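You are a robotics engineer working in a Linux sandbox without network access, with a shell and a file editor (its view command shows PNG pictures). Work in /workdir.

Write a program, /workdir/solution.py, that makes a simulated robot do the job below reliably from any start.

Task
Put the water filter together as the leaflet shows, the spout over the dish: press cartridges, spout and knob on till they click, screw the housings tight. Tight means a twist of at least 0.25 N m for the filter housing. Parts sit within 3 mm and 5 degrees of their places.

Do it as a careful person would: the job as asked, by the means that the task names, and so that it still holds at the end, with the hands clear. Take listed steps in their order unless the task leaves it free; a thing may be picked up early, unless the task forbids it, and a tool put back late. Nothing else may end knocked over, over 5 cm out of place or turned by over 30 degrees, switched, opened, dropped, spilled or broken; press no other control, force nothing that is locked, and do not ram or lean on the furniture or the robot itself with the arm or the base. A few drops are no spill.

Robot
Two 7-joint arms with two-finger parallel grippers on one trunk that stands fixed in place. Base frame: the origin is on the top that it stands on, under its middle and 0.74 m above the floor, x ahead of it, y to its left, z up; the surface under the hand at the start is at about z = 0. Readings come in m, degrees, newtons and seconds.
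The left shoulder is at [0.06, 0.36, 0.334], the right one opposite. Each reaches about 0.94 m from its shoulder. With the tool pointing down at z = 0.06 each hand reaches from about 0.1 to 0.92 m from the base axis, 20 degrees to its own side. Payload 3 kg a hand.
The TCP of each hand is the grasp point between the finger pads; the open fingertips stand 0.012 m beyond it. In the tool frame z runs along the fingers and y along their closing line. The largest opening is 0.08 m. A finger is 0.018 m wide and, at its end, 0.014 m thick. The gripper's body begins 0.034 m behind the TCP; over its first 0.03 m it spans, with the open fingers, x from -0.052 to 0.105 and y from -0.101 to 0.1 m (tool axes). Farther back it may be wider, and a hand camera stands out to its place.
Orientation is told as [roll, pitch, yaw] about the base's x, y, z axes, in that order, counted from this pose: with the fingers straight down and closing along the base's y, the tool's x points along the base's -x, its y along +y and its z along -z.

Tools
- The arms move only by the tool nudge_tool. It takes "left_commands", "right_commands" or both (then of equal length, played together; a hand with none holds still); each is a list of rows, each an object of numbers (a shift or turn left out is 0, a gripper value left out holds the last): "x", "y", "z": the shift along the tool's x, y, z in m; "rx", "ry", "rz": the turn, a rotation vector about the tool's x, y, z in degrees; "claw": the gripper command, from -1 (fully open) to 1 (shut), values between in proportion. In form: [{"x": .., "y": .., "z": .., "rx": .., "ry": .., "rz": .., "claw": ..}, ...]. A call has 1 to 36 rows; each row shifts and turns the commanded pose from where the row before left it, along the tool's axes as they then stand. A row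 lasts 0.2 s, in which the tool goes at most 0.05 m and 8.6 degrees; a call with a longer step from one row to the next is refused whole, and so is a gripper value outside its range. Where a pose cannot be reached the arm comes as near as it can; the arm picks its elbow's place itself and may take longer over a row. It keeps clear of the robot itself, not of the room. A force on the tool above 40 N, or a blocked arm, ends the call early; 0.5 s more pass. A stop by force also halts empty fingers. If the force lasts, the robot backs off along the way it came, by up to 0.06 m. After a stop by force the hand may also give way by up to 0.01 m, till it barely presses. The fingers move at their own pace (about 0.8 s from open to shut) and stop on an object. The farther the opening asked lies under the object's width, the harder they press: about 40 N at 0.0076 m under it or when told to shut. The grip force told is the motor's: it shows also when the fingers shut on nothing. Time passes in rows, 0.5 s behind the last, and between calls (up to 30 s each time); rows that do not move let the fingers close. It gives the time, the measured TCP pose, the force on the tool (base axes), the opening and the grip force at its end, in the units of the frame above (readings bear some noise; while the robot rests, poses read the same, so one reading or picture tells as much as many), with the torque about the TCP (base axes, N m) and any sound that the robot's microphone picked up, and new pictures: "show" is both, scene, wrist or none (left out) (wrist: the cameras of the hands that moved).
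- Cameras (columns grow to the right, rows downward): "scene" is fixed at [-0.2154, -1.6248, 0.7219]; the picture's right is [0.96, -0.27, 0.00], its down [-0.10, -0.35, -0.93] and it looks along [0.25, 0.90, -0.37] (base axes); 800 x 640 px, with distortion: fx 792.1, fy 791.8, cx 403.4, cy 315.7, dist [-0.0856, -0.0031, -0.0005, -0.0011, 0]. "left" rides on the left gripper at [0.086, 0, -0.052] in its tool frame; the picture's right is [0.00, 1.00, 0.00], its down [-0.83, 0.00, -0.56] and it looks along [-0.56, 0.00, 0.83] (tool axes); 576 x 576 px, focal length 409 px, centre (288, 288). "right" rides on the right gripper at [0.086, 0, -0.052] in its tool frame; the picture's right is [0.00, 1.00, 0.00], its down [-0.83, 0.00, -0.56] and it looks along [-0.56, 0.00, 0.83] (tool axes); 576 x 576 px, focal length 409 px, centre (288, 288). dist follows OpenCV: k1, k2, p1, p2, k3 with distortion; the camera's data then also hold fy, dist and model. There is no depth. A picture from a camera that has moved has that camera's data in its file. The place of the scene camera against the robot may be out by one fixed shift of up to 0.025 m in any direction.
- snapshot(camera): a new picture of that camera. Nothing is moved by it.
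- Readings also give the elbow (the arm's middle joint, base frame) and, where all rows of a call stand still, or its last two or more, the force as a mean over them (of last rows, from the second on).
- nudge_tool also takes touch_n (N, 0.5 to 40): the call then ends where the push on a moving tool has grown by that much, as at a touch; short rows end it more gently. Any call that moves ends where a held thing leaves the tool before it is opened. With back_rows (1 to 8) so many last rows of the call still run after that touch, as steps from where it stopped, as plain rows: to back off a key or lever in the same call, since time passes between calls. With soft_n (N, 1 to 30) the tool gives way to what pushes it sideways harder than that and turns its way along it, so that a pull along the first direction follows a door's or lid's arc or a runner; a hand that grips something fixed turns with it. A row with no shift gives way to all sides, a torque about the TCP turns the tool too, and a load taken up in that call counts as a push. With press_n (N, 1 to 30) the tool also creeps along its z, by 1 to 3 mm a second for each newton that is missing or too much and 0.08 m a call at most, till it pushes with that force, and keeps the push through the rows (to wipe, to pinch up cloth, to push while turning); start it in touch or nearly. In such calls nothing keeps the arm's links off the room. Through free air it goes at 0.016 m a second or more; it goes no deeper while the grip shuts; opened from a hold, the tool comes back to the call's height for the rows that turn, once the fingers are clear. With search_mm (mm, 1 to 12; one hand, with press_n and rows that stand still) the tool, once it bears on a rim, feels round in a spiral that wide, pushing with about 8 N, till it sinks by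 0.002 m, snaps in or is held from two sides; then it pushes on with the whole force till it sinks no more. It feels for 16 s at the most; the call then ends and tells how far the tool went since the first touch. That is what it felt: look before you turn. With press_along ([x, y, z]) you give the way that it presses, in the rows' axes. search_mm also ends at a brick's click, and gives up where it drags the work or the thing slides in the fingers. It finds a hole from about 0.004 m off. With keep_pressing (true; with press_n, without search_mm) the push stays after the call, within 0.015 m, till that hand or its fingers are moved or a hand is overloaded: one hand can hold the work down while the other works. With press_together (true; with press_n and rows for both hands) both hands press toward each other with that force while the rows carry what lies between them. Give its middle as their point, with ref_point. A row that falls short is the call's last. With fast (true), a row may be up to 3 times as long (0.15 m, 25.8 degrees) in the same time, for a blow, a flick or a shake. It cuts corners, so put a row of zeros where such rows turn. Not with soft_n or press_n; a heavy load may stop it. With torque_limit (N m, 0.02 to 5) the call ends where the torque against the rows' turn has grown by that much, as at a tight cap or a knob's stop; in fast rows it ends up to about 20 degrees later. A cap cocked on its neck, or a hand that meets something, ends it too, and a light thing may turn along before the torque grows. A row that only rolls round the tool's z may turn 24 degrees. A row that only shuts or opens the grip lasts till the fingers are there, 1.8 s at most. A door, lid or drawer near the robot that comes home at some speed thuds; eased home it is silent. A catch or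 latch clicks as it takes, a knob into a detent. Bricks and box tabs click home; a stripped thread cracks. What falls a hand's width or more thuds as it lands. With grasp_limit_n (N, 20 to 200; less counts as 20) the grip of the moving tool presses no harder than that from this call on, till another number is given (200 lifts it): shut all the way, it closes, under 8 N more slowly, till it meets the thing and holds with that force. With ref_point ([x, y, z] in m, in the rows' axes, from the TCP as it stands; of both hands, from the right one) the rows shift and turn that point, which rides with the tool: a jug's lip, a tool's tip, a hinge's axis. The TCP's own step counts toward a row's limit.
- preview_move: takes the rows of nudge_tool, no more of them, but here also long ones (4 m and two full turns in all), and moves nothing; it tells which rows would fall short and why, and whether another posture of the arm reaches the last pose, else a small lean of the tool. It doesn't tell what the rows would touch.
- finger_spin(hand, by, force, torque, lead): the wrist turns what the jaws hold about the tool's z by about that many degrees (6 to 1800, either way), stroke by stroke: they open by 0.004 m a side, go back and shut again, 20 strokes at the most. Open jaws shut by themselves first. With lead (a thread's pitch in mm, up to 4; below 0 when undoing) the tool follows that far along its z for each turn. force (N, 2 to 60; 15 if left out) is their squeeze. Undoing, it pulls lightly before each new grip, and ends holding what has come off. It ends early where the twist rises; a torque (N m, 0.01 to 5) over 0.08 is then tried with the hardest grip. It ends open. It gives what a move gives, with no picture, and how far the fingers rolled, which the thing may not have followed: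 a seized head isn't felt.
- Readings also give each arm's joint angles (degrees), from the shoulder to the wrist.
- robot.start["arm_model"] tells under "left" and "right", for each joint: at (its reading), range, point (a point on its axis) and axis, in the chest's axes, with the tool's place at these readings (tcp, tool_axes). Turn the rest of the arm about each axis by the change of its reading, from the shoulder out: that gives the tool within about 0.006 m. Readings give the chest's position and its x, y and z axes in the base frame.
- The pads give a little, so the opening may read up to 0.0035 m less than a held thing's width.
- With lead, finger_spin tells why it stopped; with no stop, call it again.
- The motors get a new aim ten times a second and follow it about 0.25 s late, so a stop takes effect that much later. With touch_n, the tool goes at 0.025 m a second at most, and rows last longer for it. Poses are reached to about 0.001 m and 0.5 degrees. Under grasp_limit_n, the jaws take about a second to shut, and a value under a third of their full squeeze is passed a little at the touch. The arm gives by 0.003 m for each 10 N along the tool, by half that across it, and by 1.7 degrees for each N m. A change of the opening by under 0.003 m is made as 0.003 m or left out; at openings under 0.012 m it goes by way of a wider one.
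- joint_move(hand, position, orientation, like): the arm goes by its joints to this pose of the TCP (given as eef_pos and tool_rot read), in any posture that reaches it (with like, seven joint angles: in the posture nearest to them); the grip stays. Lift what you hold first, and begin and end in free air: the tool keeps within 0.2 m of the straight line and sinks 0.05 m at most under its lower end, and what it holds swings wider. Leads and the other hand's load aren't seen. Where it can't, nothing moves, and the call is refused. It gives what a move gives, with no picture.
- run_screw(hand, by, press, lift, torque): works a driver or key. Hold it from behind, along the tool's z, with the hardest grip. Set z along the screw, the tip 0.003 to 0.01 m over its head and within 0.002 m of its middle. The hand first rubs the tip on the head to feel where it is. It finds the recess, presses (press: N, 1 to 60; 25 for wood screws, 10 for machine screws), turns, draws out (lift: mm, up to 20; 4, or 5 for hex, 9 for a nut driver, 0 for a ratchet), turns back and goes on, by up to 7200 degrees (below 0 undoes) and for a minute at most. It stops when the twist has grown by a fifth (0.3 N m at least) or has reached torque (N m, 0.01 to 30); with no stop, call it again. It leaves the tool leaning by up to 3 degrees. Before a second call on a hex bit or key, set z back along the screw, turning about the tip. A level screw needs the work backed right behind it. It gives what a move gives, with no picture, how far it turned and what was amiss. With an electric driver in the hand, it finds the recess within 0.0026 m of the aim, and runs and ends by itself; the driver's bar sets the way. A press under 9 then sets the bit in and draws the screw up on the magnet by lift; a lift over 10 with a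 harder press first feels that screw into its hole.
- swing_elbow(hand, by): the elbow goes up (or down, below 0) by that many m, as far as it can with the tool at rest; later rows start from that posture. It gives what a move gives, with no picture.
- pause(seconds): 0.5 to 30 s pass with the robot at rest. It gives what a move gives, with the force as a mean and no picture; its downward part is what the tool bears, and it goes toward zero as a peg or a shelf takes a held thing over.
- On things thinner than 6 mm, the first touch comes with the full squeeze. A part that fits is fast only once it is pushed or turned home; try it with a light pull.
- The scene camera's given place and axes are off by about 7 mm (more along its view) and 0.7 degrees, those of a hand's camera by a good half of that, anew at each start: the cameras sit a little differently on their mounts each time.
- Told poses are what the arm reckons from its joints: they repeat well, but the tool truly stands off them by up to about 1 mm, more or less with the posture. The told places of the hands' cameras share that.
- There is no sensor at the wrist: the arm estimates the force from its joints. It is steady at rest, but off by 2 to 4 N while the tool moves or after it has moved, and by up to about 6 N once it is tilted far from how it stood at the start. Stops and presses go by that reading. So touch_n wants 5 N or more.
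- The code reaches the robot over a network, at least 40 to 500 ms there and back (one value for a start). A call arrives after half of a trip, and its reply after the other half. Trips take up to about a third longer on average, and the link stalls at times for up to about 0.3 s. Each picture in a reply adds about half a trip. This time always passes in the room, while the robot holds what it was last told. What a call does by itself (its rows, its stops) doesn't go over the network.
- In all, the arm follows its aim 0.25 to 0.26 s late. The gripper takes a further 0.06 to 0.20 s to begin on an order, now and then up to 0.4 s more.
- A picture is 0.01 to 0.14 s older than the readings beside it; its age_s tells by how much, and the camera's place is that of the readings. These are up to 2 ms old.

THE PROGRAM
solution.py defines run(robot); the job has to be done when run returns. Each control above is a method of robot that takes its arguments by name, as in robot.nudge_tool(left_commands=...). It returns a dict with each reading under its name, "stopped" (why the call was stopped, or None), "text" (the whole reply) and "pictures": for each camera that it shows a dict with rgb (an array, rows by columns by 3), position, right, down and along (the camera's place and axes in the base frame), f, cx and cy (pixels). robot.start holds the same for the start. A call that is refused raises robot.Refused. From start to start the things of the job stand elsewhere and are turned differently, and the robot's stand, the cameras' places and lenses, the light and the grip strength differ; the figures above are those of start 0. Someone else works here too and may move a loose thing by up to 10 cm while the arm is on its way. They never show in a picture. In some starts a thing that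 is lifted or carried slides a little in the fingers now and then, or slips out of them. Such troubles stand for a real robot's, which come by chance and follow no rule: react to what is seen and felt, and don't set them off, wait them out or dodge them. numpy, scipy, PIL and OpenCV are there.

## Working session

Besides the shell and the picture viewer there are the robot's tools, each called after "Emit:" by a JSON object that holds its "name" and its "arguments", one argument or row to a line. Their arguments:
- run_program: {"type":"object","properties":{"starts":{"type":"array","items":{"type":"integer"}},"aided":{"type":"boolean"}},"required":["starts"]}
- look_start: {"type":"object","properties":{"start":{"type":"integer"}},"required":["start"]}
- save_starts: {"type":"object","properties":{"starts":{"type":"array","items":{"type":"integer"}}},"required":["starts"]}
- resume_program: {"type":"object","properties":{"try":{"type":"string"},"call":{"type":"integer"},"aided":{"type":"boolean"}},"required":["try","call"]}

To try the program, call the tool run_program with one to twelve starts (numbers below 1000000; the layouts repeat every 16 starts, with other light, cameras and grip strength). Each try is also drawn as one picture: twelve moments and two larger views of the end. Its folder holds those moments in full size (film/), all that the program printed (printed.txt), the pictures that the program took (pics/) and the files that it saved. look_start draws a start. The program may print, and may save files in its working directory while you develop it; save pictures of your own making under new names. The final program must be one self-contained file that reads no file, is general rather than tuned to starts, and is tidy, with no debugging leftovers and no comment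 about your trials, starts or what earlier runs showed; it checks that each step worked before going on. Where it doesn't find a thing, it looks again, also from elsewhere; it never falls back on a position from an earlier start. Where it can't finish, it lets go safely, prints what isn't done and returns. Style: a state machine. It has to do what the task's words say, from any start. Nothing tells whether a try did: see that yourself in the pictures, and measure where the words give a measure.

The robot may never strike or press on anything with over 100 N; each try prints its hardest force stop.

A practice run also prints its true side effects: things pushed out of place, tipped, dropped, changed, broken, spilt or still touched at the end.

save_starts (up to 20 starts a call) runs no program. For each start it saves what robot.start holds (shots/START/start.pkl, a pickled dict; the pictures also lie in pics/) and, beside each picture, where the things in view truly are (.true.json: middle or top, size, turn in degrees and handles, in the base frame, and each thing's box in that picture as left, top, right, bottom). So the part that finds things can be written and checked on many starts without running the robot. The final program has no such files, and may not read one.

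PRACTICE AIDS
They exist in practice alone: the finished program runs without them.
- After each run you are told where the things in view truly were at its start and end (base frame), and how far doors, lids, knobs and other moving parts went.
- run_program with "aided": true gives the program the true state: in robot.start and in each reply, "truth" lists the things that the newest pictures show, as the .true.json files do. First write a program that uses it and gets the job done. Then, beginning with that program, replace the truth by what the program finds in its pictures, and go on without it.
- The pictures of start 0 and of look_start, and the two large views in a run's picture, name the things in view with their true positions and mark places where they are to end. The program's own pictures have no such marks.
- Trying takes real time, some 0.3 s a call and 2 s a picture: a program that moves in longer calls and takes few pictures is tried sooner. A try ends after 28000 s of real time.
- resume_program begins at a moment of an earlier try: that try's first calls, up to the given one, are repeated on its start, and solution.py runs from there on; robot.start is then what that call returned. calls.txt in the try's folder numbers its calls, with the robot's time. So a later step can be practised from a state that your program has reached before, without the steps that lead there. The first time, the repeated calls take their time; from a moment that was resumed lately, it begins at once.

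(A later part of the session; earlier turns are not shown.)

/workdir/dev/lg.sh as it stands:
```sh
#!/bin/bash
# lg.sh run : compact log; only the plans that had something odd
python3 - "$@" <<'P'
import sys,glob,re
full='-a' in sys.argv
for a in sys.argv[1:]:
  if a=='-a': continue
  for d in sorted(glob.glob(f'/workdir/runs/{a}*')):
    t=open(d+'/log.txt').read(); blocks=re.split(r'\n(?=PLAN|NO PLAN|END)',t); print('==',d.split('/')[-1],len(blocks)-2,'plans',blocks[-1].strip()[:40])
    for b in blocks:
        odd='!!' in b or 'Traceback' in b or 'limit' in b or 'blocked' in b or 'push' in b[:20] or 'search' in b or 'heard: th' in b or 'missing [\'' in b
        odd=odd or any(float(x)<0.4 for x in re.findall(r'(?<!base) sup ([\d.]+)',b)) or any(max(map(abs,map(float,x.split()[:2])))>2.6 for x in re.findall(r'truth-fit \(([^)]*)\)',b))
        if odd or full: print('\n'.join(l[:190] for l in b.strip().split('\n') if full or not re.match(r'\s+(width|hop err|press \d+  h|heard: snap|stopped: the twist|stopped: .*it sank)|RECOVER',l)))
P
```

```bash
cd /workdir && cat src/60_arm.py src/10_geometry.py
```

```text
# ---------------------------------------------------------------------------
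# One arm: its body, its readings and its moves.
# ---------------------------------------------------------------------------
class Halt(Exception):
    """A move didn't go as planned; the text tells how."""


PALM = np.vstack([
    balls_at((-0.012, 0.012), np.linspace(-0.095, 0.095, 11), -0.042, 0.011),
    balls_at(0, np.linspace(-0.08, 0.08, 5), -0.075, 0.031), balls_at(0, (-0.065, 0.065), -0.128, 0.034),
    [(-0.04, 0, -0.064, 0.022), (0.094, 0, -0.064, 0.026), (0.06, 0, -0.08, 0.015)],
    balls_at(0, 0, (-0.13, -0.17, -0.21, -0.25), 0.05)])
FINGER_BALLS = np.vstack([
    balls_at((-0.008, 0.008), (0.001, 0.013), 0.011, 0.001), balls_at((-0.004, 0.004), (0.005, 0.009), 0.006, 0.005),
    [(0, 0.007, -0.003, 0.009), (0, 0.01, -0.014, 0.01), (0, 0.014, -0.026, 0.013)]])
# The right arm's links; the left arm is its mirror image.
LINK_BALLS = {
    2: np.array([(0, 0, -0.1, 0.065), (0.0825, 0.055, 0, 0.065), (0.0825, -0.055, 0, 0.065)]),
    3: np.array([(-0.0825, 0.09, 0, 0.065)]),
    4: np.array([(0, 0, -0.23, 0.065), (0, 0.05, -0.16, 0.05), (0, 0.08, -0.08, 0.04), (0, 0.07, 0, 0.055)]),
    5: np.array([(0, 0, 0, 0.058), (0.05, 0.01, 0, 0.055)])}

BODY_GUARD = np.vstack([balls_at(0, (-0.055, 0, 0.055), -0.055, 0.157), balls_at(0, 0, (-0.14, -0.2), 0.16), [(0.086, 0, -0.052, 0.118)]])


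def near_body(tools):
    """Whether the hand is nearer to an arm's column than the robot allows."""
    x, y, z, room = np.moveaxis(carry_balls(tools, BODY_GUARD), -1, 0)
    return ((np.hypot(x - 0.06, np.abs(y) - 0.36) < room) & (z < 0.45)).any(-1)


def hand_balls(width):
    finger = FINGER_BALLS + [0, width / 2, 0, 0]
    return np.vstack([finger, finger * [1, -1, 1, 1], PALM])


def tips_height(tools, width):
    balls = carry_balls(tools, hand_balls(width)[:-len(PALM)])
    return (balls[..., 2] - balls[..., 3]).min(-1)


class Arm:
    def __init__(self, robot, hand):
        self.robot, self.hand, self.side = robot, hand, 1 if hand == "left" else -1
        self.chain = Chain(robot.start["arm_model"][hand], np.array(robot.start["chest position"]))
        self.camera, self.clicks = Camera(), 0
        self.park = shift(0.25, 0.72 * self.side, 0.46) @ turn(2, 50 * self.side) @ TOOL_DOWN
        self.read(robot.start)

    def read(self, reply):
        rotation = Rotation.from_euler("xyz", reply[f"{self.hand}_tool_rot"], degrees=True).as_matrix()
        self.pose = make_pose(reply[f"{self.hand}_eef_pos"], rotation) @ TOOL_DOWN
        self.posture = self.chain.posture(np.array(reply[f"{self.hand}_joint angles"]))
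        self.width = reply[f"{self.hand}_width"]
        self.clicks += "snap" in reply.get("text", "")
        return reply

    @property
    def parked(self):
        return length(origin(self.pose) - origin(self.park)) < 0.05

    def easiest(self, pose):
        postures = self.chain.solve(pose)
        return postures[self.chain.strain(postures).argmin()]

    def link_balls(self, postures):
        frames = self.chain.frames(postures)
        return np.concatenate([carry_balls(frames[..., i, :, :], balls * [1, 1 if i % 2 else -self.side, 1, 1])
                               for i, balls in LINK_BALLS.items()], -2)

    def rows(self, poses):
        steps = invert(np.concatenate([self.pose[None], poses[:-1]])) @ poses
        numbers = np.hstack([origin(steps), np.degrees(turn_between(np.eye(4), steps))])
        return [dict(zip(("x", "y", "z", "rx", "ry", "rz"), row)) for row in numbers.tolist()]

    def nudge(self, rows, **options):
        return self.read(self.robot.nudge_tool(**{f"{self.hand}_commands": rows}, **options))

    def in_reach(self, poses, *onward):
        """Asks the robot whether the arm can follow the poses without meeting its own body."""
        marks = np.unique(np.linspace(0, len(poses) - 1, 24).round().astype(int))
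        reply = self.robot.preview_move(**{f"{self.hand}_commands": self.rows(np.array([*poses[marks], *onward]))})
        return "every row is in reach" in reply["text"]

    def travel(self, poses, exactly=True):
        rows = self.rows(poses) + [{}, {}]
        for first in range(0, len(rows), 36):
            reply = self.nudge(rows[first:first + 36])
            if reply["stopped"]:
                raise Halt(reply["stopped"])
        if exactly and differ(self.pose, poses[-1], 0.012, 3.5):
            raise Halt("the arm fell short")

    def go(self, pose, step=0.03):
        self.travel(line(self.pose, pose, step))

    def rise(self, height):
        self.go(moved(self.pose, height * UP))

    def follow(self, route, *onward):
        """Takes the route, after making sure that the arm can go on to the poses behind it."""
        for leg in route.legs:
            last = leg is route.legs[-1]
            if last and route.hop is not None:
                self.hop(self.chain.tool(route.hop), route.hop)
            if not self.in_reach(leg, *onward * last):
                raise Halt("the way is out of reach")
            self.travel(leg)

    def hop(self, pose, posture):
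        """Changes to another posture, high above the table."""
        angles = Rotation.from_matrix((pose @ TOOL_DOWN)[:3, :3]).as_euler("xyz", degrees=True)
        reply = self.read(self.robot.joint_move(hand=self.hand, position=origin(pose).tolist(), orientation=angles.tolist(),
                                                like=self.chain.readings(posture).tolist()))
        if reply["stopped"]:
            raise Halt(reply["stopped"])

    def feel(self, pose, step=0.01, force=7):
        """Moves to the pose or until the hand meets something. Returns how far it fell short."""
        step = max(step, length(origin(pose) - origin(self.pose)) / 30)
        self.nudge(self.rows(line(self.pose, pose, step)), touch_n=force)
        return float(length(origin(pose) - origin(self.pose)))

    def press(self, force, **options):
        """Presses straight down. Returns the robot's report."""
        return self.nudge([{}] * 8, press_n=force, press_along=(-UP @ self.pose[:3, :3]).tolist(), **options)["text"]

    def grip(self, width):
        self.nudge([{"claw": float(np.clip(1 - width / 0.04, -1, 1))}, {}])

    def holds(self, width):
        return self.width > 0.002 and abs(self.width - width) < 0.0045

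    def look(self):
        picture = self.robot.snapshot(camera=self.hand)["pictures"][self.hand]
        return View(picture, self.camera, self.pose, self.width)
# ---------------------------------------------------------------------------
# Poses: 4 x 4 matrices in the base frame; leading axes hold whole batches.
# ---------------------------------------------------------------------------
UP = np.array([0.0, 0.0, 1.0])
TOOL_DOWN = np.diag([-1.0, 1.0, -1.0, 1.0])


def shift(x=0.0, y=0.0, z=0.0):
    offset = np.stack(np.broadcast_arrays(x, y, z), -1)
    pose = np.tile(np.eye(4), offset.shape[:-1] + (1, 1))
    pose[..., :3, 3] = offset
    return pose


def spin(axis, angle):
    """A turn about the x, y or z axis (0, 1, 2), in radians."""
    angle = np.asarray(angle, float)
    i, j = (axis + 1) % 3, (axis + 2) % 3
    pose = np.tile(np.eye(4), angle.shape + (1, 1))
    pose[..., i, i] = pose[..., j, j] = np.cos(angle)
    pose[..., j, i] = np.sin(angle)
    pose[..., i, j] = -np.sin(angle)
    return pose


def turn(axis, degrees):
    return spin(axis, np.radians(degrees))


def make_pose(place, rotation):
    pose = shift(*np.moveaxis(np.asarray(place, float), -1, 0))
    pose[..., :3, :3] = rotation
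    return pose


def small_motion(six):
    """The pose that shifts by the first three numbers and turns by the last three."""
    return make_pose(six[:3], Rotation.from_rotvec(six[3:]).as_matrix())


def invert(pose):
    back = np.swapaxes(pose[..., :3, :3], -1, -2)
    return make_pose(-(back @ pose[..., :3, 3:])[..., 0], back)


def carry(pose, points):
    return points @ np.swapaxes(pose[..., :3, :3], -1, -2) + pose[..., None, :3, 3]


def moved(pose, offset):
    return shift(*np.moveaxis(np.asarray(offset, float), -1, 0)) @ pose


def origin(pose):
    return pose[..., :3, 3]


def length(vector):
    return np.sqrt((vector * vector).sum(-1))


def unit(vector):
    return vector / np.maximum(length(vector), 1e-12)[..., None]


def wrap(angle):
    return (angle + np.pi) % (2 * np.pi) - np.pi


def turn_between(start, end):
    """The rotation vector from one pose to the other, in the axes of the first."""
    change = np.swapaxes(start[..., :3, :3], -1, -2) @ end[..., :3, :3]
    return Rotation.from_matrix(change.reshape(-1, 3, 3)).as_rotvec().reshape(change.shape[:-1])


def differ(first, second, distance, degrees):
    return length(origin(first) - origin(second)) > distance or np.degrees(length(turn_between(first, second))) > degrees


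def line(start, end, step=0.03, degrees=7.0):
    """Evenly spaced poses on the straight way, without the start."""
    rotation, offset = turn_between(start, end), origin(end) - origin(start)
    count = max(1, math.ceil(length(offset) / step), math.ceil(np.degrees(length(rotation)) / degrees))
    share = np.arange(1, count + 1)[:, None] / count
    return make_pose(origin(start) + share * offset,
                     start[:3, :3] @ Rotation.from_rotvec(share * rotation).as_matrix())


def polyline(corners, step=0.03, degrees=7.0):
    return np.concatenate([line(a, b, step, degrees) for a, b in zip(corners, corners[1:])])


def grid(*axes):
    """Every combination of the given values, as one flat array for each axis."""
    return [a.ravel() for a in np.meshgrid(*axes, indexing="ij")]
```

```bash
cd /workdir && cat src/66_planning.py
```

```text
# ---------------------------------------------------------------------------
# Planning what to move next, with which hand and where to.
# ---------------------------------------------------------------------------
AWKWARD = 6.5
STRADDLE = 0.05
HEADINGS = turn(2, np.arange(0, 360, 15))


@dataclass
class Target:
    """The poses at which a part may be let go, their costs, and from how far above it is lowered."""
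    places: np.ndarray
    costs: np.ndarray
    hover: float
    seat: Seat = None


@dataclass
class Transfer:
    arm: Arm
    part: Thing
    tool: np.ndarray
    grip: Grip
    opening: float
    target: Target
    route: Route


@dataclass
class Push:
    arm: Arm
    part: Thing
    tool: np.ndarray
    offset: np.ndarray
    route: Route
    opening: float = 0.0


@dataclass
class Tamp:
    arm: Arm
    part: Thing
    tool: np.ndarray
    seat: Seat
    route: Route
    opening: float = STRADDLE


def upright(pose):
    return pose[2, 2] > 0.8


def grip_frames(part):
    """The poses of the part that its grips may refer to. A leaning ring is taken at its high side, where the fingers level it."""
    if part.shape is SPOUT:
        return part.pose[None]
    frames = respun(part.pose) @ HEADINGS
    if part.shape is not RING or not 0.5 < part.pose[2, 2] < 0.985:
        return frames
    walls = frames @ shift(0, *RING_WALL)
    walls = walls[np.argsort(-walls[:, 2, 3])[:3]]
    return make_pose(origin(walls) - 0.001 * UP, spin(2, np.arctan2(-walls[:, 0, 1], walls[:, 1, 1]))[:, :3, :3]) @ invert(shift(0, *RING_WALL))


def slid(part, offset):
    """Where a push leaves the part. The spout swings round to trail behind its hook."""
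    if part.shape is not SPOUT:
        return moved(part.pose, offset)
    loop, angle = origin(part.pose @ SPOUT.loop), np.angle(complex(*part.pose[:2, 2]) / complex(*offset[:2]))
    swing = 2 * math.atan(math.tan(angle / 2) * math.exp(-length(offset) / 0.11)) - angle
    return moved(spin(2, swing) @ moved(part.pose, -loop), loop + offset)


def in_the_hook(part, tools):
    """The tools with their shut fingertips in the spout's hook, just above the table, and a cost for each."""
    tools = moved(tools, origin(part.pose @ SPOUT.loop) * [1, 1, 0] - origin(backed(tools, -0.008)))
    return moved(tools, (0.0015 - tips_height(tools, 0))[:, None] * UP), 0


def behind(part, way, tools):
    """The tools with their shut fingertips near the middle of a cylinder's rear end, and a cost for each."""
    tools = moved(tools, part.middle - origin(backed(tools, -0.008)))
    balls = carry_balls(tools, hand_balls(0))
    axis = part.pose[:3, 2] * np.sign(part.pose[:3, 2] @ way)
    ahead = (balls[..., :3] - part.middle) @ axis
    off_axis = balls[..., :3] - part.middle - ahead[..., None] * axis
    hollow = part.shape is HOUSING and part.pose[:3, 2] @ way > 0
    meets = np.abs(length(off_axis) - part.shape.radius * hollow) < balls[..., 3] / 2 + (0.003 if hollow else part.shape.radius)
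    ahead = np.where(meets, ahead + balls[..., 3], -1)
    first = ahead > ahead.max(1, keepdims=True) - 0.001
    off_centre = length((off_axis * first[..., None]).sum(1) / first.sum(1)[:, None] * [1, 1, 0.3])
    return moved(tools, -(part.shape.height / 2 + 0.006 + np.maximum(ahead.max(1), 0))[:, None] * axis), 150 * off_centre


def release_width(grip):
    return grip.width + 0.01


def tightness(balls, tools, solids, offsets):
    """A cost for how closely the hand passes the solids at these poses, and shifted from them; infinite on contact."""
    costs = np.zeros(len(tools))
    for offset in offsets:
        live = np.flatnonzero(np.isfinite(costs))
        gaps = clearance(solids, carry_balls(offset(tools[live]), balls), 0.015)
        costs[live] += np.where(gaps.min(-1, initial=1) > 0.0003, 0.04 * ((1 - gaps / 0.015) ** 2).sum(-1), np.inf)
    return costs


def from_above(top):
    return [lambda tools, rise=rise: moved(tools, rise * UP) for rise in (0, 0.012, top / 2, top)]


def backing_off():
    return [lambda tools, distance=distance: backed(tools, distance) for distance in (0, 0.02, RETREAT)]


def arm_costs(arm, tools, costs, solids, most=100):
    """Adds the strain of the best clear posture to the lowest costs; the others become infinite."""
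    reach = length(origin(backed(tools, 0.207)) - arm.chain.shoulder)
    costs = np.where((reach > 0.18) & (reach < 0.8) & ~near_body(tools), costs, np.inf)
    best = np.argsort(costs + 4 * np.maximum(np.abs(reach - 0.52) - 0.15, 0))[:min(most, np.isfinite(costs).sum())]
    total = np.full(len(tools), np.inf)
    if len(best):
        postures = arm.chain.solve(tools[best], 30)
        strains = arm.chain.strain(postures)
        usable = np.isfinite(strains) & (strains <= np.sort(strains, 1)[:, 15:16])
        usable[usable] = clearance(solids, arm.link_balls(postures[usable])).min(-1) > 0
        strains = np.where(usable, strains, np.inf)
        easiest = np.argsort(strains, 1)[:, :3]
        postures = np.nan_to_num(np.take_along_axis(postures, easiest[..., None], 1))
        entries = moved(tools[best], APPROACH * UP)
        way_out = np.stack([tools[best], entries, in_the_open(entries, 0)], 1)[:, None]
        strains = np.maximum(np.take_along_axis(strains, easiest, 1), arm.chain.strain(arm.chain.follow(postures, way_out)).max(-1))
        total[best] = costs[best] + strains.min(1)
    return total


def cheapest(costs, count):
    return np.argsort(costs)[:min(count, np.isfinite(costs).sum())]


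class Planner:
    def __init__(self, world, arms):
        self.world, self.arms = world, arms
        self.failures = []

    def solids(self, *without):
        return self.world.solids(*without) + self.world.bounds()

    def note_failure(self, arm, tool):
        self.failures.append((arm, tool))

    def bad_luck(self, arm, tools):
        """A cost for poses like those that have gone wrong."""
        costs = np.zeros(len(tools))
        for failed_arm, failed in self.failures:
            if failed_arm is arm:
                costs += 2 * ((length(origin(tools) - origin(failed)) < 0.02) & (length(turn_between(failed, tools)) < 0.4))
        return np.where(costs > 5, np.inf, costs)

    def effort(self, arm, tools):
        return self.bad_luck(arm, tools) + 0.4 * arm.parked + 0.1 * length(turn_between(arm.pose, tools))

    def route(self, arm, entry, end, balls, solids, start=None, posture=None, loaded=False):
        start, posture = (arm.pose, arm.posture) if start is None else (start, posture)
        best = find_route(arm, start, posture, entry, end, balls, solids)
        if best is None or not loaded and best.cost > 3:
            hop = find_hop(arm, start, posture, entry, end, balls, solids)
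            if hop is not None and (best is None or hop.cost < best.cost):
                hop.cost += 3 * loaded
                return hop
        return best

    def ways_to(self, arms, tools, costs, rise, width, solids):
        """Yields an arm, a pose and the route to so far above it, the best first."""
        options = [(cost, arm, tool) for arm in arms for cost, tool in zip(arm_costs(
            arm, tools, costs + self.effort(arm, tools), solids), tools) if np.isfinite(cost)]
        for _, arm, tool in sorted(options, key=lambda option: option[0])[:14]:
            route = self.route(arm, moved(tool, rise * UP), tool, hand_balls(width), solids)
            if route:
                yield arm, tool, route

    def viewpoint(self, arms, point, distance, leans, taken=()):
        """An arm, its pose and its route for a clear view of the point, from another side than the views already taken; or None."""
        solids = self.solids()
        rotations = np.concatenate([HEADINGS[::2] @ turn(1, lean) @ TOOL_DOWN for lean in leans])
        cameras = rotations @ Camera.MOUNT
        eyes = point - distance * cameras[:, :3, 2]
        tools = moved(rotations, eyes - origin(cameras))
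        hidden = [any(solid.hides(eye, point[None], 0.06)[0] for solid in solids) for eye in eyes]
        costs = 5.0 * np.array(hidden) + 5 * tightness(hand_balls(0.08) + [0, 0, 0, 0.015], tools, solids, backing_off())
        for view in taken:
            costs += 4 * np.exp(-(length(turn_between(view.tool, tools)) / 1.0) ** 2)
        return next(self.ways_to(arms, tools, costs, 0, 0.08, solids), None)

    # Where a part may go.

    def spots(self, part, room, solids):
        """Free places on the table, spread out, the handiest first."""
        middle = origin(self.world.base.pose)
        points = np.stack(grid(np.arange(0.19, 0.62, 0.02), middle[1] + np.arange(-0.42, 0.53, 0.02), [0.015]), -1)
        solids = [solid for solid in solids if solid is not TABLE] + self.world.ghosts(None)
        gaps = clearance(solids, np.insert(points, 3, 0, 1), 0.16)
        reach = np.min([length((points - arm.chain.shoulder)[:, :2]) for arm in self.arms], 0)
        costs = 2 * length(points - part.middle) + length(points - middle) + 25 * np.maximum(room + 0.04 - gaps, 0)
        costs = np.where((gaps > room) & (reach > 0.32) & (reach < 0.62), costs, np.inf)
        chosen = []
        while len(chosen) < 8 and np.isfinite(costs).any():
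            i = costs.argmin()
            chosen.append((points[i] * [1, 1, 0], costs[i]))
            costs[length(points - points[i]) < 0.1] = np.inf
        return chosen

    def on_table(self, part, lies, room, solids):
        """The target of setting the part down in the open in one of these ways (pose, cost), best with its head to the robot."""
        spots = self.spots(part, room, solids)
        places = np.reshape([moved(HEADINGS @ lie, spot) for spot, _ in spots for lie, _ in lies], (-1, 4, 4))
        costs = np.repeat([cost + extra for _, cost in spots for _, extra in lies], len(HEADINGS))
        if part.shape is not SPOUT:
            shoulders = [0.06, 0, 0] + np.copysign([0, 0.36, 0], origin(places))
            costs = costs + 2 * np.maximum((places[:, :2, 2] * unit(origin(places) - shoulders)[:, :2]).sum(1) + 0.3, 0)
        return Target(places, costs, 0.035)

    def fallbacks(self, part, target, solids):
        """The target; then, for a part that can't be brought there, the open table and the place that it came from."""
        yield target
        yield self.on_table(part, [(UPRIGHT, 0)] + [(lie, 1) for lie, _ in part.shape.lies], 0.07, solids)
        yield Target(part.pose[None], np.zeros(1), 0.035)

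    def at_seat(self, seat):
        pose = moved(self.world.seat_pose(seat), seat.let_go * UP)
        places = pose[None] if seat.shape is SPOUT else pose @ HEADINGS
        return Target(places, np.zeros(len(places)), seat.hover, seat)

    def taken(self, part, target, without):
        """Whether another loose part lies in the way down to the seat."""
        solids = [solid for other in self.world.loose() if other is not part and other not in without for solid in other.solids]
        poses = moved(target.places[0], np.linspace(-target.seat.let_go, target.hover, 8)[:, None] * UP)
        return clearance(solids, carry_balls(poses, part.shape.balls)).min() < 0

    # How to hold it at both ends.

    def picks(self, part, grips, solids):
        """The grips that the hand has room for, as arrays: grip's index, tool's pose, opening, cost."""
        poses = grip_frames(part)
        lifted = carry_balls(moved(part.pose, np.arange(0.006, 0.06, 0.006)[:, None] * UP), part.shape.balls)
        free = clearance(solids, lifted).min() > -0.005
        rows = []
        for i, grip in enumerate(grips):
            tools = poses @ grip.tool
            usable = (tools[:, 2, 2] < 0.05) & free
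            for extra, opening in zip((0, 0.6), grip.openings):
                live = np.flatnonzero(usable)
                costs = tightness(hand_balls(opening), tools[live], solids, from_above(APPROACH)) if len(live) else []
                rows += [(i, tools[k], opening, grip.cost + extra + cost + 3 * abs(tools[k, 2, 1]))
                         for k, cost in zip(live, costs) if np.isfinite(cost)]
                usable[live[np.isfinite(costs)]] = False
        return [np.array(column) for column in zip(*rows)]

    def placings(self, arm, part, hold, grip, target, solids):
        """The cost of each of the target's places for a part that is held so (the tool's pose in its frame)."""
        tools = target.places @ hold
        costs = target.costs + self.bad_luck(arm, tools) + np.where(tools[:, 2, 2] < 0.1, 0, np.inf)
        costs += np.where(grip.stands | (target.places[:, 2, 2] < 0.8), 0, np.inf)
        costs += 8 * np.maximum(tools[:, 2, 2] + 0.5, 0) * (part.shape is not SPOUT)
        for width, offsets in ((grip.width, from_above(target.hover)), (release_width(grip), backing_off())):
            live = np.isfinite(costs)
            costs[live] += tightness(hand_balls(width), tools[live], solids, offsets)
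        if target.seat and part.shape is HOUSING:
            costs += tightness(hand_balls(grip.width + 0.008), tools, solids, from_above(0.02)).max()
        return arm_costs(arm, tools, costs, solids)

    def carry_route(self, arm, part, hold, grip, target, costs, solids, start=None, posture=None):
        """The best place for the held part and the route there, or None."""
        tools = target.places @ hold
        balls = np.vstack([hand_balls(grip.width), carry_balls(invert(hold), part.shape.balls)])
        now = arm.pose if start is None else start
        costs = costs + 0.3 * length(turn_between(now, tools))
        found = []
        for i in cheapest(costs, 10):
            route = self.route(arm, moved(tools[i], target.hover * UP), tools[i], balls, solids, start, posture, True)
            if route is not None:
                found.append((costs[i] + route.cost, target.places[i], route))
                if len(found) > 2 or found[-1][0] < 2 * costs[i] + 1:
                    break
        return min(found, key=lambda entry: entry[0])[1:] if found else None

    def transfer(self, part, target, without, routed=True, limit=np.inf):
        """The best way to bring the part to the target, or None. Unless routed, tells only whether there is room."""
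        solids = self.solids(part, *without)
        grips = [grip for grip in GRIPS[part.shape] if grip.fits or not target.seat]
        picks = self.picks(part, grips, solids)
        if not picks or not len(target.places) or target.seat and self.taken(part, target, without):
            return None
        indices, tools, openings, costs = picks
        placing, options = {}, []
        for arm in self.arms:
            fetching = arm_costs(arm, tools, costs + self.effort(arm, tools), solids, 250)
            usable = 0
            for i in dict.fromkeys(indices[cheapest(fetching, len(fetching))]):
                placing[arm, i] = self.placings(arm, part, grips[i].tool, grips[i], target, solids)
                if np.isfinite(placing[arm, i]).any():
                    if not routed:
                        return True
                    options += [(fetching[k] + placing[arm, i].min() + 0.3 * rank, arm, k)
                                for rank, k in enumerate(cheapest(np.where(indices == i, fetching, np.inf), 5))]
                    usable += 1
                    if usable > 6:
                        break
        for _, arm, k in sorted((option for option in options if option[0] < limit), key=lambda option: option[0])[:20]:
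            grip = grips[indices[k]]
            route = self.route(arm, moved(tools[k], APPROACH * UP), tools[k], hand_balls(openings[k]), solids + part.solids)
            if route is None:
                continue
            lifted = moved(tools[k], APPROACH * UP)
            posture = arm.chain.follow(route.posture, straight(tools[k], lifted, 3))[-1]
            if self.carry_route(arm, part, grip.tool, grip, target, placing[arm, indices[k]], solids, lifted, posture):
                return Transfer(arm, part, tools[k], grip, openings[k], target, route)
        return None

    # What can be done with a part.

    def tamp(self, ring, seat, without):
        """Presses down a ring that sticks round its neck, with one finger on its high side."""
        solids = self.solids(ring, *without)
        tools = self.world.seat_pose(seat) @ HEADINGS @ shift(z=RING.height + 0.012) @ TOOL_DOWN
        costs = 4 * np.abs(tools[:, :2, 0] @ unit(ring.pose[:2, 2]))
        costs += tightness(hand_balls(STRADDLE + 0.002), tools, solids, from_above(APPROACH))
        for arm, tool, route in self.ways_to(self.arms, moved(tools, 0.028 * UP), costs, APPROACH, STRADDLE, solids):
            return Tamp(arm, ring, tool, seat, route)
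        return None

    def advance(self, part, without=(), routed=True):
        """Fits an upright part; stands a lying one up; lays one down that stands on its head."""
        if self.world.stuck_on(part):
            return self.tamp(part, self.world.stuck_on(part), without)
        if upright(part.pose):
            plans = (self.transfer(part, self.at_seat(seat), without, routed) for seat in self.world.seats_for(part))
            return next((plan for plan in plans if plan), None)
        if part.pose[2, 2] < -0.8:
            lies = [(part.shape.lying, 0)] + [(part.shape.leaning(90 + lean), 2) for lean in (25, -25)]
        else:
            lies = [(UPRIGHT, 0)] + [(part.shape.leaning(lean), 2) for lean in (25, -25) if part.shape in (KNOB, DISH)]
        target = self.on_table(part, lies, 0.065, self.solids(part, *without))
        return self.transfer(part, target, without, routed, np.inf if part.set_aside or part.shape is SPOUT else AWKWARD)

    def set_aside(self, part, without=(), routed=True):
        """Moves a part into the open, lying as it does."""
        if part.set_aside > 3:
            return None
        pose = part.pose if part.shape is SPOUT else respun(part.pose)
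        lie = max((lie for lie, _ in part.shape.lies), key=lambda lie: lie[2, :3] @ pose[2, :3])
        room = 0.045 + (part.shape.radius if upright(part.pose) and part.shape is not SPOUT else part.shape.height / 2)
        return self.transfer(part, self.on_table(part, [(lie, 0)], room, self.solids(*without)), without, routed)

    def push(self, part, without=(), routed=True):
        """Slides a lying part with shut fingers till there is room to take it: a cylinder along its axis, the spout by its hook."""
        if part.shape.height < 0.05 or abs(part.pose[2, 2]) > 0.3 or part.set_aside > 6:
            return None
        solids, probe = self.solids(part, *without), Thing(part.shape)
        axis = unit(part.pose[:3, 2] * [1, 1, 0])
        if part.shape is SPOUT:
            ways = [way for way in HEADINGS[::2, :3, 0] if way @ axis > -0.1]
        else:
            ways = [side * way for way in (axis, *self.world.base.pose[:3, :2].T) for side in (1, -1) if abs(way @ axis) > 0.8]
        for distance in np.arange(0.03, 0.3, 0.02):
            for way in list(ways):
                probe.put(slid(part, distance * way))
                blocked = clearance(solids, carry_balls(moved(probe.pose, 0.004 * UP), part.shape.balls)).min() < -0.004
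                if blocked or probe.middle[0] < 0.08 or abs(probe.middle[1] - self.world.base.middle[1]) > 0.52:
                    ways = [other for other in ways if other is not way]
                elif self.can_take(probe, solids):
                    plan = self.pushing(part, way, distance + (0.035 if part.shape is SPOUT else 0.015), solids)
                    if plan:
                        return plan
                    ways = [other for other in ways if other is not way]
        return None

    def pushing(self, part, way, distance, solids):
        """The best way to slide the part so far."""
        lean, azimuth, roll = grid((0, 15, 30, 42, 52, 60), np.arange(0, 360, 22.5), np.arange(0, 360, 45))
        tools = turn(2, np.degrees(math.atan2(way[1], way[0])) + azimuth) @ turn(1, lean) @ turn(2, roll) @ TOOL_DOWN
        tools = tools[(lean > 0) | (azimuth == 0)]
        tools, costs = in_the_hook(part, tools) if part.shape is SPOUT else behind(part, way, tools)
        along = [lambda tools, share=share: moved(tools, share * distance * way) for share in np.linspace(0.1, 1, 10)]
        costs += (tightness(hand_balls(0), tools, solids + part.solids, from_above(APPROACH))
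                  + tightness(hand_balls(0), tools, solids, along) / 3 + 3 * (1 + tools[:, 2, 2]))
        for arm, tool, route in self.ways_to(self.arms, tools, costs, APPROACH, 0, solids + part.solids):
            if not follow_clear(arm, route.posture, line(tool, moved(tool, distance * way))[None], PALM, solids, 0)[1][0]:
                return Push(arm, part, tool, (distance + 0.006) * way, route)
        return None

    # Which of them comes next.

    def can_take(self, part, solids):
        picks = self.picks(part, GRIPS[part.shape], solids)
        return bool(picks) and any(np.isfinite(arm_costs(arm, picks[1], picks[3], solids)).any() for arm in self.arms)

    def shut_in(self, part):
        """Whether the parts that are fitted before it would leave the hands no room to take it."""
        return not self.can_take(part, self.solids(*self.world.loose()) + self.world.ghosts(part))

    def in_the_way(self, part, action):
        """The fewest loose parts that must go before the action can be done; None if that wouldn't help."""
        others = sorted((other for other in self.world.loose() if other is not part),
                        key=lambda other: -length(other.middle - part.middle))
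        if not action(part, others, False):
            return None
        for other in list(others):
            rest = [kept for kept in others if kept is not other]
            others = rest if action(part, rest, False) else others
        return others[::-1]

    def free_up(self, part, actions, depth=2):
        """The first of the actions that can be done, or else the first step toward making room for one."""
        for action in actions:
            plan = action(part)
            if not plan and depth:
                plans = (self.free_up(other, (self.set_aside, self.push), depth - 1)
                         for other in self.in_the_way(part, action) or [])
                plan = next((plan for plan in plans if plan), None)
            if plan:
                return plan
        return None

    def next_plan(self):
        due = self.world.due()
        if due[0].shape is not RING:
            for part in self.world.loose():
                plan = self.shut_in(part) and self.free_up(part, (self.set_aside, self.push))
                if plan:
                    return plan
        due.sort(key=lambda part: (not upright(part.pose), length(part.middle - self.world.base.middle)))
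        plans = itertools.chain((self.advance(part) for part in due),
                                (self.free_up(part, (self.advance, self.set_aside, self.push)) for part in due))
        return next((plan for plan in plans if plan), None)
```

```bash
cd /workdir && bash dev/lg.sh 025_start4 025_start5 025_start6 025_start8 025_start10 | cut -c1-200
```

```text
== 025_start4 25 plans END clock 1282 real 1105
PLAN 213s push left spout at [ 0.07  -0.201  0.008] [0.079 0.046 0.   ] [-0.48 -0.63 -0.62]
   v30 appro d(0.2 2.3 -0.0) turn 0 sup 0.58 truth-fit (0.7 -1.9 0.7)
   feel off (-0.2 -0.0 0.9)
LOOK_AGAIN
PLAN 535s right white cartridge at [ 0.37  -0.441  0.043] grip z52 tilt 0 -> seat
   v53 appro d(-0.1 0.1 -0.0) turn 0 sup 0.54 truth-fit (0.5 -0.5 0.5)
   v54 fit white d(-0.5 0.1 -0.2) rot[ 0 -1  0] sup 0.92 truth-fit (0.0 0.7 0.5)
   feel off (0.1 0.6 12.3)
!! Setback: the arm fell short
   (v55 in fit)
PLAN 1148s left spout at [0.426 0.322 0.075] grip z125 tilt 0 -> seat
   v83 appro d(0.1 0.1 0.0) turn 0 sup 0.82 truth-fit (0.1 0.1 -0.2)
   v84 fit spout d(-0.7 -0.1 -2.4) rot[0 1 0] sup 0.70 truth-fit (0.0 -0.1 -2.3)
   feel off (-0.0 -0.2 5.8)
!! Setback: the arm fell short
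   (v85 in fit)
PLAN 1193s left knob at [ 0.258 -0.062  0.013] grip z19 tilt 10 -> seat
   v86 appro d(0.0 0.0 0.0) turn 0 sup 0.00 truth-fit (7.0 79.6 -0.0)
!! Setback: the knob isn't where it was
   (v87 in approach)
LOOK_AGAIN
PLAN 1226s left knob at [0.264 0.019 0.013] grip z19 tilt 10 -> seat
   v91 appro d(0.5 -0.7 0.0) turn 0 sup 0.80 truth-fit (0.3 0.0 -0.0)
   v92 fit knob d(-0.7 0.1 -0.7) rot[ 0 -1  0] sup 0.74 truth-fit (0.1 -0.6 -0.6)
   feel off (0.3 -0.5 14.6)
   press 10 {'search_mm': 4} h 1.7 
LEAVE
== 025_start5 27 plans END clock 1371 real 1267
PLAN 241s right white cartridge at [0.283 0.323 0.017] grip z69 tilt 105 -> lie
   v30 appro d(-0.5 0.7 0.0) turn 0 sup 0.66 truth-fit (-2.8 -10.1 -0.1)
   v31 fit white d(2.3 0.1 1.0) rot[0 2 0] sup 0.56 truth-fit (-1.7 -8.6 1.6)
   feel off (-0.0 -0.1 3.6)
   v32 check d(-1.8 2.4 0.0) turn 0 sup 0.61 truth-fit (-2.2 -9.9 -0.1)
PLAN 284s push right green cartridge at [0.191 0.316 0.017] [-0.    -0.131 -0.   ] [-0.35  0.35 -0.87]
   v33 appro d(-0.7 0.6 -0.0) turn 1 sup 0.73 truth-fit (0.2 -0.7 -0.1)
   orient green 0.00
   feel off (0.3 -0.0 -0.6)
LOOK_AGAIN
PLAN 336s right white cartridge at [0.208 0.073 0.017] grip z69 tilt 48 -> up
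   v37 appro d(0.1 -0.1 0.0) turn 0 sup 0.71 truth-fit (-2.3 -9.8 -0.1)
   v38 fit white d(-0.7 -0.1 1.5) rot[0 0 0] sup 0.94 truth-fit (-0.6 -1.1 -9.2)
   feel off (-0.1 0.3 14.8)
!! Setback: the place isn't free
   (v39 in set_down)
   v40 fit white d(0.4 0.0 0.1) rot[0 0 0] sup 0.82 truth-fit (0.2 -0.5 -9.1)
   feel off (-0.4 0.7 14.6)
!! Setback: the place isn't free
   (v41 in set_down)
   v42 fit white d(-0.8 -0.9 2.4) rot[ 0 -2  0] sup 0.68 truth-fit (3.1 0.2 -7.6)
   feel off (-0.5 0.5 13.7)
   v43 check d(2.6 0.6 0.0) turn 0 sup 0.66 truth-fit (1.4 -0.1 0.5)
PLAN 550s left black cartridge at [0.371 0.531 0.042] grip z52 tilt 0 -> seat
   v56 appro d(0.4 -0.1 -0.0) turn 0 sup 0.84 truth-fit (-0.9 -0.6 0.5)
   v57 fit black d(0.5 0.3 -0.5) rot[ 0 -1  0] sup 0.88 truth-fit (-1.0 0.7 -0.1)
   feel off (0.6 -0.3 13.1)
   stopped: stopped in row 5 (left hand): the force on the tool passed its limit at 40 N (the readings are from after the stop); the commanded pose is now the measured one
PLAN 647s left green cartridge at [0.23  0.649 0.017] grip z69 tilt 60 -> up
   v64 appro d(0.2 0.1 -0.0) turn 0 sup 0.77 truth-fit (-1.6 -1.2 -0.1)
   v65 fit green d(-1.4 0.1 -0.6) rot[0 0 0] sup 0.35 truth-fit (-1.3 -0.6 1.8)
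   feel off (1.2 0.5 5.1)
   v66 check d(0.3 0.4 -0.0) turn 0 sup 0.77 truth-fit (-0.3 -0.9 0.5)
PLAN 1053s left housing at [0.372 0.511 0.049] grip z92 tilt 0 -> seat
   v82 appro d(-1.3 -1.0 -0.0) turn 0 sup 0.83 truth-fit (0.0 -0.2 0.0)
   orient housi 0.00
!! Setback: it found no way there; nothing moved
   (v83 in carry)
!! Setback: it found no way there; nothing moved
   (v84 in carry)
   v85 fit housi d(0.0 0.0 1.2) rot[0 1 0] sup 0.70 truth-fit (-0.5 -0.4 -0.2)
   feel off (0.5 -0.0 9.6)
   screwed h -0.4 ['fingers rolled: 879.0']
PLAN 1300s right knob at [0.25  0.091 0.013] grip z19 tilt 10 -> seat
   v97 appro d(-1.5 0.5 -0.0) turn 0 sup 0.99 truth-fit (-0.1 -0.5 -0.0)
   v98 fit knob d(-0.3 0.3 0.5) rot[0 0 0] sup 0.78 truth-fit (0.2 -0.7 0.2)
   feel off (0.3 0.4 14.1)
   press 10 {'search_mm': 4} h 1.8 the right tool went since the first touch: [-0.0005, 0.0002, -0.0098]
LEAVE
== 025_start6 27 plans END clock 1257 real 1116
PLAN 176s left seal ring at [0.514 0.056 0.004] grip z16 tilt 0 -> seat
   v27 appro d(-0.6 -0.8 0.0) turn 0 sup 0.99 truth-fit (0.5 1.0 -0.0)
   stopped: stopped in row 10 (left hand): the held thing left the tool; the commanded pose is now the measured one
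!! Setback: stopped in row 10 (left hand): the held thing left the tool; the commanded pose is now the measured one
   (v28 in carry)
LOOK_AGAIN
PLAN 208s left seal ring at [ 0.338 -0.076  0.024] grip z16 tilt 0 -> up
   v32 appro d(-0.3 -0.1 -0.0) turn 0 sup 0.97 truth-fit (1.1 -0.8 -1.2)
!! Setback: the seal ring isn't in the fingers
   (v33 in grasp)
LOOK_AGAIN
PLAN 253s right seal ring at [ 0.337 -0.103  0.022] grip z16 tilt 0 -> up
   v37 appro d(0.3 0.9 0.0) turn 0 sup 0.94 truth-fit (0.5 -1.0 0.8)
!! Setback: the seal ring isn't in the fingers
   (v38 in grasp)
LOOK_AGAIN
PLAN 334s right spout at [ 0.521 -0.151  0.008] grip z145 tilt 94 -> lie
   v48 appro d(0.6 0.5 0.0) turn 1 sup 0.76 truth-fit (-1.6 0.7 0.7)
   v49 fit spout d(-3.7 -0.0 0.6) rot[ 0 -2  0] sup 0.48 truth-fit (-4.5 0.6 2.2)
   feel off (-0.5 0.4 5.3)
   v50 check d(-3.4 1.0 0.0) turn 1 sup 0.65 truth-fit (-2.6 0.1 0.7)
PLAN 407s left black cartridge at [0.39  0.351 0.042] grip z52 tilt 0 -> seat
   v54 appro d(-0.1 -0.7 -0.0) turn 0 sup 0.80 truth-fit (0.3 0.4 0.5)
   stopped: stopped in row 4 (left hand): the held thing left the tool; the commanded pose is now the measured one
!! Setback: stopped in row 4 (left hand): the held thing left the tool; the commanded pose is now the measured one
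   (v55 in carry)
LOOK_AGAIN
== 025_start8 23 plans END clock 1206 real 1070
PLAN 262s push left white cartridge at [ 0.494 -0.039  0.017] [0.    0.131 0.   ] [-0.24  0.1  -0.97]
   v33 appro d(0.3 -1.0 0.0) turn 0 sup 0.94 truth-fit (-0.3 0.6 -0.1)
   feel off (-0.2 0.6 0.1)
LOOK_AGAIN
PLAN 375s right green cartridge at [0.119 0.143 0.017] grip z55 tilt 60 -> up
   v42 appro d(-0.4 -0.8 -0.0) turn 0 sup 0.88 truth-fit (0.6 0.8 -0.1)
   v43 fit green d(0.7 0.2 0.0) rot[0 0 0] sup 0.35 truth-fit (-0.1 0.3 0.9)
   feel off (0.1 -0.3 5.0)
   v44 check d(-0.5 -0.7 -0.0) turn 0 sup 0.87 truth-fit (0.5 0.3 0.5)
PLAN 422s left green cartridge at [ 0.19  -0.04   0.042] grip z52 tilt 0 -> seat
   v45 appro d(-0.2 0.5 -0.0) turn 0 sup 0.74 truth-fit (0.7 -0.2 0.5)
   v46 fit green d(-0.6 -0.1 -1.0) rot[ 0 -1  0] sup 0.70 truth-fit (1.0 -0.0 -0.4)
   feel off (0.1 0.0 16.1)
!! Setback: the arm fell short
   (v47 in fit)
PLAN 688s right housing at [0.439 0.143 0.028] grip z90 tilt 40 -> up
   v58 appro d(-0.3 3.5 -0.0) turn 1 sup 0.07 truth-fit (-6.4 33.3 -0.2)
!! Setback: the housing isn't where it was
   (v59 in approach)
LOOK_AGAIN
PLAN 1022s right dish at [ 0.109 -0.245  0.01 ] grip z27 tilt 58 -> up
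   v73 appro d(-0.0 0.1 0.0) turn 0 sup 0.89 truth-fit (0.3 0.4 -0.0)
   v74 fit dish d(-5.5 0.8 -0.9) rot[0 0 0] sup 0.34 truth-fit (0.4 0.0 5.7)
   feel off (-0.2 -0.4 13.9)
   v75 check d(2.4 4.3 0.0) turn 0 sup 0.92 truth-fit (0.6 0.3 -0.0)
== 025_start10 27 plans END clock 1536 real 1297
PLAN 367s push right white cartridge at [0.202 0.349 0.017] [ 0.015  0.049 -0.   ] [-0.26 -0.03 -0.97]
   preview 1 of 10 right hand would fall short: row 9, 10 (row 9: the arm would meet the robot's body; short by 0.006 m and 0.0 degrees; no clear posture reaches the last pose from here; it 
!! Setback: the way is out of reach
   (v33 in approach)
PLAN 383s push right white cartridge at [0.202 0.349 0.017] [ 0.015  0.049 -0.   ] [-0.64  0.19 -0.74]
   v34 appro d(-0.6 0.1 0.0) turn 0 sup 0.89 truth-fit (0.0 -0.1 -0.1)
   orient white 0.00
   feel off (-0.1 -0.4 0.2)
LOOK_AGAIN
PLAN 1321s right dish at [ 0.496 -0.135  0.01 ] grip z24 tilt 10 -> seat
   v81 appro d(0.0 -0.1 0.0) turn 0 sup 0.98 truth-fit (-0.2 0.6 -0.0)
   v82 fit dish d(0.5 -0.3 -0.4) rot[0 0 0] sup 0.55 truth-fit (-6.4 1.6 -0.3)
   feel off (0.0 -0.0 10.4)
   press 10 {'search_mm': 4} h -0.0 the right tool went since the first touch: [0.0048, -0.0023, -0.0083]
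   v83 check d(-0.8 0.2 0.0) turn 0 sup 0.93 truth-fit (-0.6 -0.2 0.0)
PLAN 1374s right spout at [ 0.219 -0.108  0.008] grip z105 tilt 70 -> up
   v84 appro d(-1.3 1.3 -0.0) turn 1 sup 0.69 truth-fit (0.9 0.4 1.7)
!! Setback: it found no way there; nothing moved
   (v85 in carry)
   v86 fit spout d(-0.6 -0.8 -1.7) rot[1 1 1] sup 0.84 truth-fit (0.8 0.6 -0.8)
   feel off (0.5 0.6 6.3)
   v87 check d(0.5 0.1 0.0) turn 0 sup 0.76 truth-fit (0.6 1.0 -0.2)
```

```bash
cd /workdir && ls runs/025_start0 | grep -v view | head; grep -h -i "heard" runs/02*/log.txt | sort | uniq -c; head -c 1500 runs/025_start0/calls.txt; cat src/64_grips.py
```

```text
calls.txt
film
film.png
log.txt
pics
printed.txt
solution.py
start.pkl
      1    heard: pop
     50    heard: snap
1 1.7 s nudge_tool
2 4.1 s nudge_tool
3 4.4 s preview_move
4 8.3 s nudge_tool
5 8.6 s preview_move
6 15.4 s nudge_tool
7 16.7 s nudge_tool
8 19.4 s nudge_tool
9 19.7 s snapshot
10 22.7 s nudge_tool
11 23.0 s snapshot
12 25.1 s nudge_tool
13 25.5 s snapshot
14 28.5 s nudge_tool
15 28.8 s snapshot
16 31.2 s nudge_tool
17 31.5 s snapshot
18 35.1 s nudge_tool
19 35.5 s snapshot
20 38.7 s nudge_tool
21 39.0 s snapshot
22 39.6 s preview_move
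23 47.6 s nudge_tool
24 48.9 s nudge_tool
25 51.5 s nudge_tool
26 51.8 s snapshot
27 55.0 s nudge_tool
28 55.3 s snapshot
29 57.6 s nudge_tool
30 57.9 s snapshot
31 60.9 s nudge_tool
32 61.2 s snapshot
33 63.6 s nudge_tool
34 64.0 s snapshot
35 67.6 s nudge_tool
36 68.0 s snapshot
37 71.2 s nudge_tool
38 71.5 s snapshot
39 86.0 s preview_move
40 89.1 s nudge_tool
41 89.4 s snapshot
42 90.0 s preview_move
43 96.4 s nudge_tool
44 96.8 s snapshot
45 97.3 s preview_move
46 101.8 s nudge_tool
47 102.1 s snapshot
48 102.6 s preview_move
49 110.5 s nudge_tool
50 110.8 s preview_move
51 118.9 s nudge_tool
52 120.8 s nudge_tool
53 121.0 s snapshot
54 121.7 s preview_move
55 124.3 s nudge_tool
56 130.5 s joint_move
57 130.9 s preview_move
58 133.5 s nudge_tool
59 133.8 s snapshot
60 134.4 s preview_move
61 142.4 s nudge_tool
62 144.3 s nudge_tool
63 144.9 s snapshot
64 148.5 s nudge_tool
65 148.8 s preview_move
66 154.8 s nudge_tool
67 155.2 s snapshot
68 156.8 s nudge_tool
69 160.0 s nudge_tool
70 161.6 s nudge_tool
71 164.0 s nudge_tool
72 164.4 s prev# ---------------------------------------------------------------------------
# The ways to hold each part.
# ---------------------------------------------------------------------------
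@dataclass(eq=False)
class Grip:
    """The tool's pose in the part's frame and the width it holds, and whether the part can be fitted or stood up so."""
    tool: np.ndarray
    width: float
    cost: float
    fits: bool = False
    stands: bool = True

    @property
    def openings(self):
        return min(self.width + 0.022, 0.08), self.width + 0.009


def both_ways(place, tilt, width, cost, fits=False, azimuth=0):
    """Two grips at a place, the hand leaning by the tilt toward -x, with the camera toward the foot or away from it."""
    tool = turn(2, azimuth) @ shift(*place) @ turn(1, -tilt) @ TOOL_DOWN
    return [Grip(tool, width, cost, fits), Grip(tool @ turn(2, 180), width, cost + 0.3 * (tilt > 40), fits)]


def side_grips(shape, heights, tilts, width, lift=0.002, cost=0.0, azimuth=0):
    """Grips across a lying part that leave the palm clear of it; the first height and tilt are the best."""
    grips = [grip for i, z in enumerate(heights) for tilt in tilts for grip in both_ways(
        (-lift, 0, z), tilt, width, cost + 0.15 * i + abs(tilt - tilts[0]) / 120, azimuth=azimuth)]
    return [grip for grip in grips if clearance(shape.solids, carry_balls(grip.tool, PALM)).min() > -0.002]


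RING_WALL = (0.0265, 0.004)


def ring_grips():
    """Across the ring's wall, the fingertips just clear of the table."""
    return [grip for tilt, z in ((0, 0.016), (12, 0.0175), (25, 0.0165), (40, 0.0168)) for side in ((1, -1) if tilt else (1,))
            for grip in both_ways((0, RING_WALL[0], z), side * tilt, 0.005, tilt / 10, tilt < 20)]


def spout_grips():
    """From the top when it stands; across the collar, the tube or the hook, as deep as the table allows, when it lies on either side."""
    grips = both_ways((-0.002, 0, 0.125), 0, 0.008, 0, True)
    grips[0].cost += 3  # The hook would hide the collar from the camera.
    for azimuth, (lie, _) in zip((-90, 90), SPOUT.lies):
        across = (side_grips(SPOUT, [0.02], (90, 110, 70), 0.026, 0.003, 1.0, azimuth)
                  + side_grips(SPOUT, (0.09, 0.105, 0.072, 0.054), (80, 70, 90), 0.008, 0.002, 0, azimuth))
        for bend in (30, 60, 90, 120, 150):
            spot = lie @ SPOUT.loop @ turn(1, -bend) @ shift(0.028)
            plumb = moved(spin(2, math.atan2(spot[1, 2], spot[0, 2])), origin(spot) + 0.002 * UP) @ TOOL_DOWN
            across += [Grip(invert(lie) @ plumb @ turn(2, half), 0.008, 2 + bend / 100, stands=False) for half in (0, 180)]
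        for grip in across:
            lift = 0.0012 - tips_height(lie @ grip.tool, 0.03)
            grips += [grip] + [replace(grip, tool=invert(lie) @ shift(z=lift) @ lie @ grip.tool, cost=grip.cost + 60 * lift)] * int(lift > 0)
    return grips


def cylinder_grips(shape):
    width, top = 2 * shape.radius, shape.height
    if shape in (DISH, KNOB):
        low = 0.0215 if shape is DISH else 0.017
        grips = [grip for tilt in (0, 10, 20, 32, 45, 58)
                 for grip in both_ways((0, 0, max(low, tilt / 2300) + (tilt > 0) * 0.002), tilt, width, tilt / 30, tilt < 40)]
        return grips + side_grips(shape, [top / 2], (90, 70, 110, 45, 135), width, 0.003, 1.0) + [
            Grip(shape.flipped @ grip.tool, width, grip.cost + 1) for grip in grips]
    if shape is HOUSING:
        grips = both_ways((0, 0, top - 0.006), 0, width - 0.001, 0, True)[:1]
    else:
        grips = (both_ways((0, 0, top - 0.0335), 0, width, 0, True)[:1] + both_ways((0, 0, top - 0.018), 0, width, 1.5, True)[:1]
                 + both_ways((0, 0, top - 0.018), 20, width, 2, True))
    heights = (top - 0.016, top - 0.03, top / 2, 0.03, 0.016)
    by_the_ends = [grip for z, tilts in ((top - 0.008, (40, 30)), (0.008, (140, 150)))
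                   for grip in side_grips(shape, [z], tilts, width, 0.004, 2.0)]
    return grips + side_grips(shape, heights, (48, 60, 75, 90, 105, 120, 132), width) + by_the_ends


GRIPS = {RING: ring_grips(), SPOUT: spout_grips(), **{shape: cylinder_grips(shape) for shape in [HOUSING, DISH, KNOB] + CARTRIDGES}}
```

```bash
cd /workdir && bash dev/lg.sh 025_start6 -a | sed -n 8,45p | cut -c1-170; python3 dev/rv.py 025_start6 28 32 37 025_start5:30 025_start5:37 025_start5:38
```

```text
   feel off (0.1 -0.5 0.8)
   v23 check d(-0.1 0.4 0.0) turn 0 sup 0.95 truth-fit (0.6 0.5 0.0)
PLAN 153s left seal ring at [ 0.312 -0.148  0.004] grip z16 tilt 0 -> seat
   v24 appro d(-0.0 0.5 0.0) turn 0 sup 0.89 truth-fit (0.7 -0.3 -0.0)
   width 0.0049
   v25 fit seal  d(-1.5 -0.2 -0.2) rot[ 0 -1  0] sup 0.95 truth-fit (0.9 -0.5 0.2)
   feel off (0.4 0.3 -0.9)
   v26 check d(-0.1 -0.5 0.0) turn 0 sup 0.95 truth-fit (0.5 -0.6 0.0)
PLAN 176s left seal ring at [0.514 0.056 0.004] grip z16 tilt 0 -> seat
   v27 appro d(-0.6 -0.8 0.0) turn 0 sup 0.99 truth-fit (0.5 1.0 -0.0)
   width 0.0051
   stopped: stopped in row 10 (left hand): the held thing left the tool; the commanded pose is now the measured one
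!! Setback: stopped in row 10 (left hand): the held thing left the tool; the commanded pose is now the measured one
   (v28 in carry)
RECOVER
LOOK_AGAIN
PLAN 208s left seal ring at [ 0.338 -0.076  0.024] grip z16 tilt 0 -> up
   v32 appro d(-0.3 -0.1 -0.0) turn 0 sup 0.97 truth-fit (1.1 -0.8 -1.2)
   width 0.0000
!! Setback: the seal ring isn't in the fingers
   (v33 in grasp)
RECOVER
LOOK_AGAIN
PLAN 253s right seal ring at [ 0.337 -0.103  0.022] grip z16 tilt 0 -> up
   v37 appro d(0.3 0.9 0.0) turn 0 sup 0.94 truth-fit (0.5 -1.0 0.8)
   width 0.0000
!! Setback: the seal ring isn't in the fingers
   (v38 in grasp)
RECOVER
LOOK_AGAIN
PLAN 285s right seal ring at [ 0.336 -0.073  0.022] grip z16 tilt 0 -> up
   v42 appro d(0.0 -0.2 -0.0) turn 0 sup 0.94 truth-fit (0.7 -0.5 -0.3)
   width 0.0051
   v43 fit seal  d(-0.7 0.9 -0.3) rot[ 0 -2  0] sup 0.57 truth-fit (1.9 0.4 -4.1)
   feel off (-0.5 -0.2 10.1)
   v44 check d(-0.5 -0.8 0.0) turn 0 sup 0.90 truth-fit (0.5 -0.3 -0.0)
PLAN 308s right seal ring at [ 0.549 -0.391  0.004] grip z16 tilt 0 -> seat
   v45 appro d(0.1 0.1 0.0) turn 0 sup 0.92 truth-fit (0.4 -0.4 -0.0)
```

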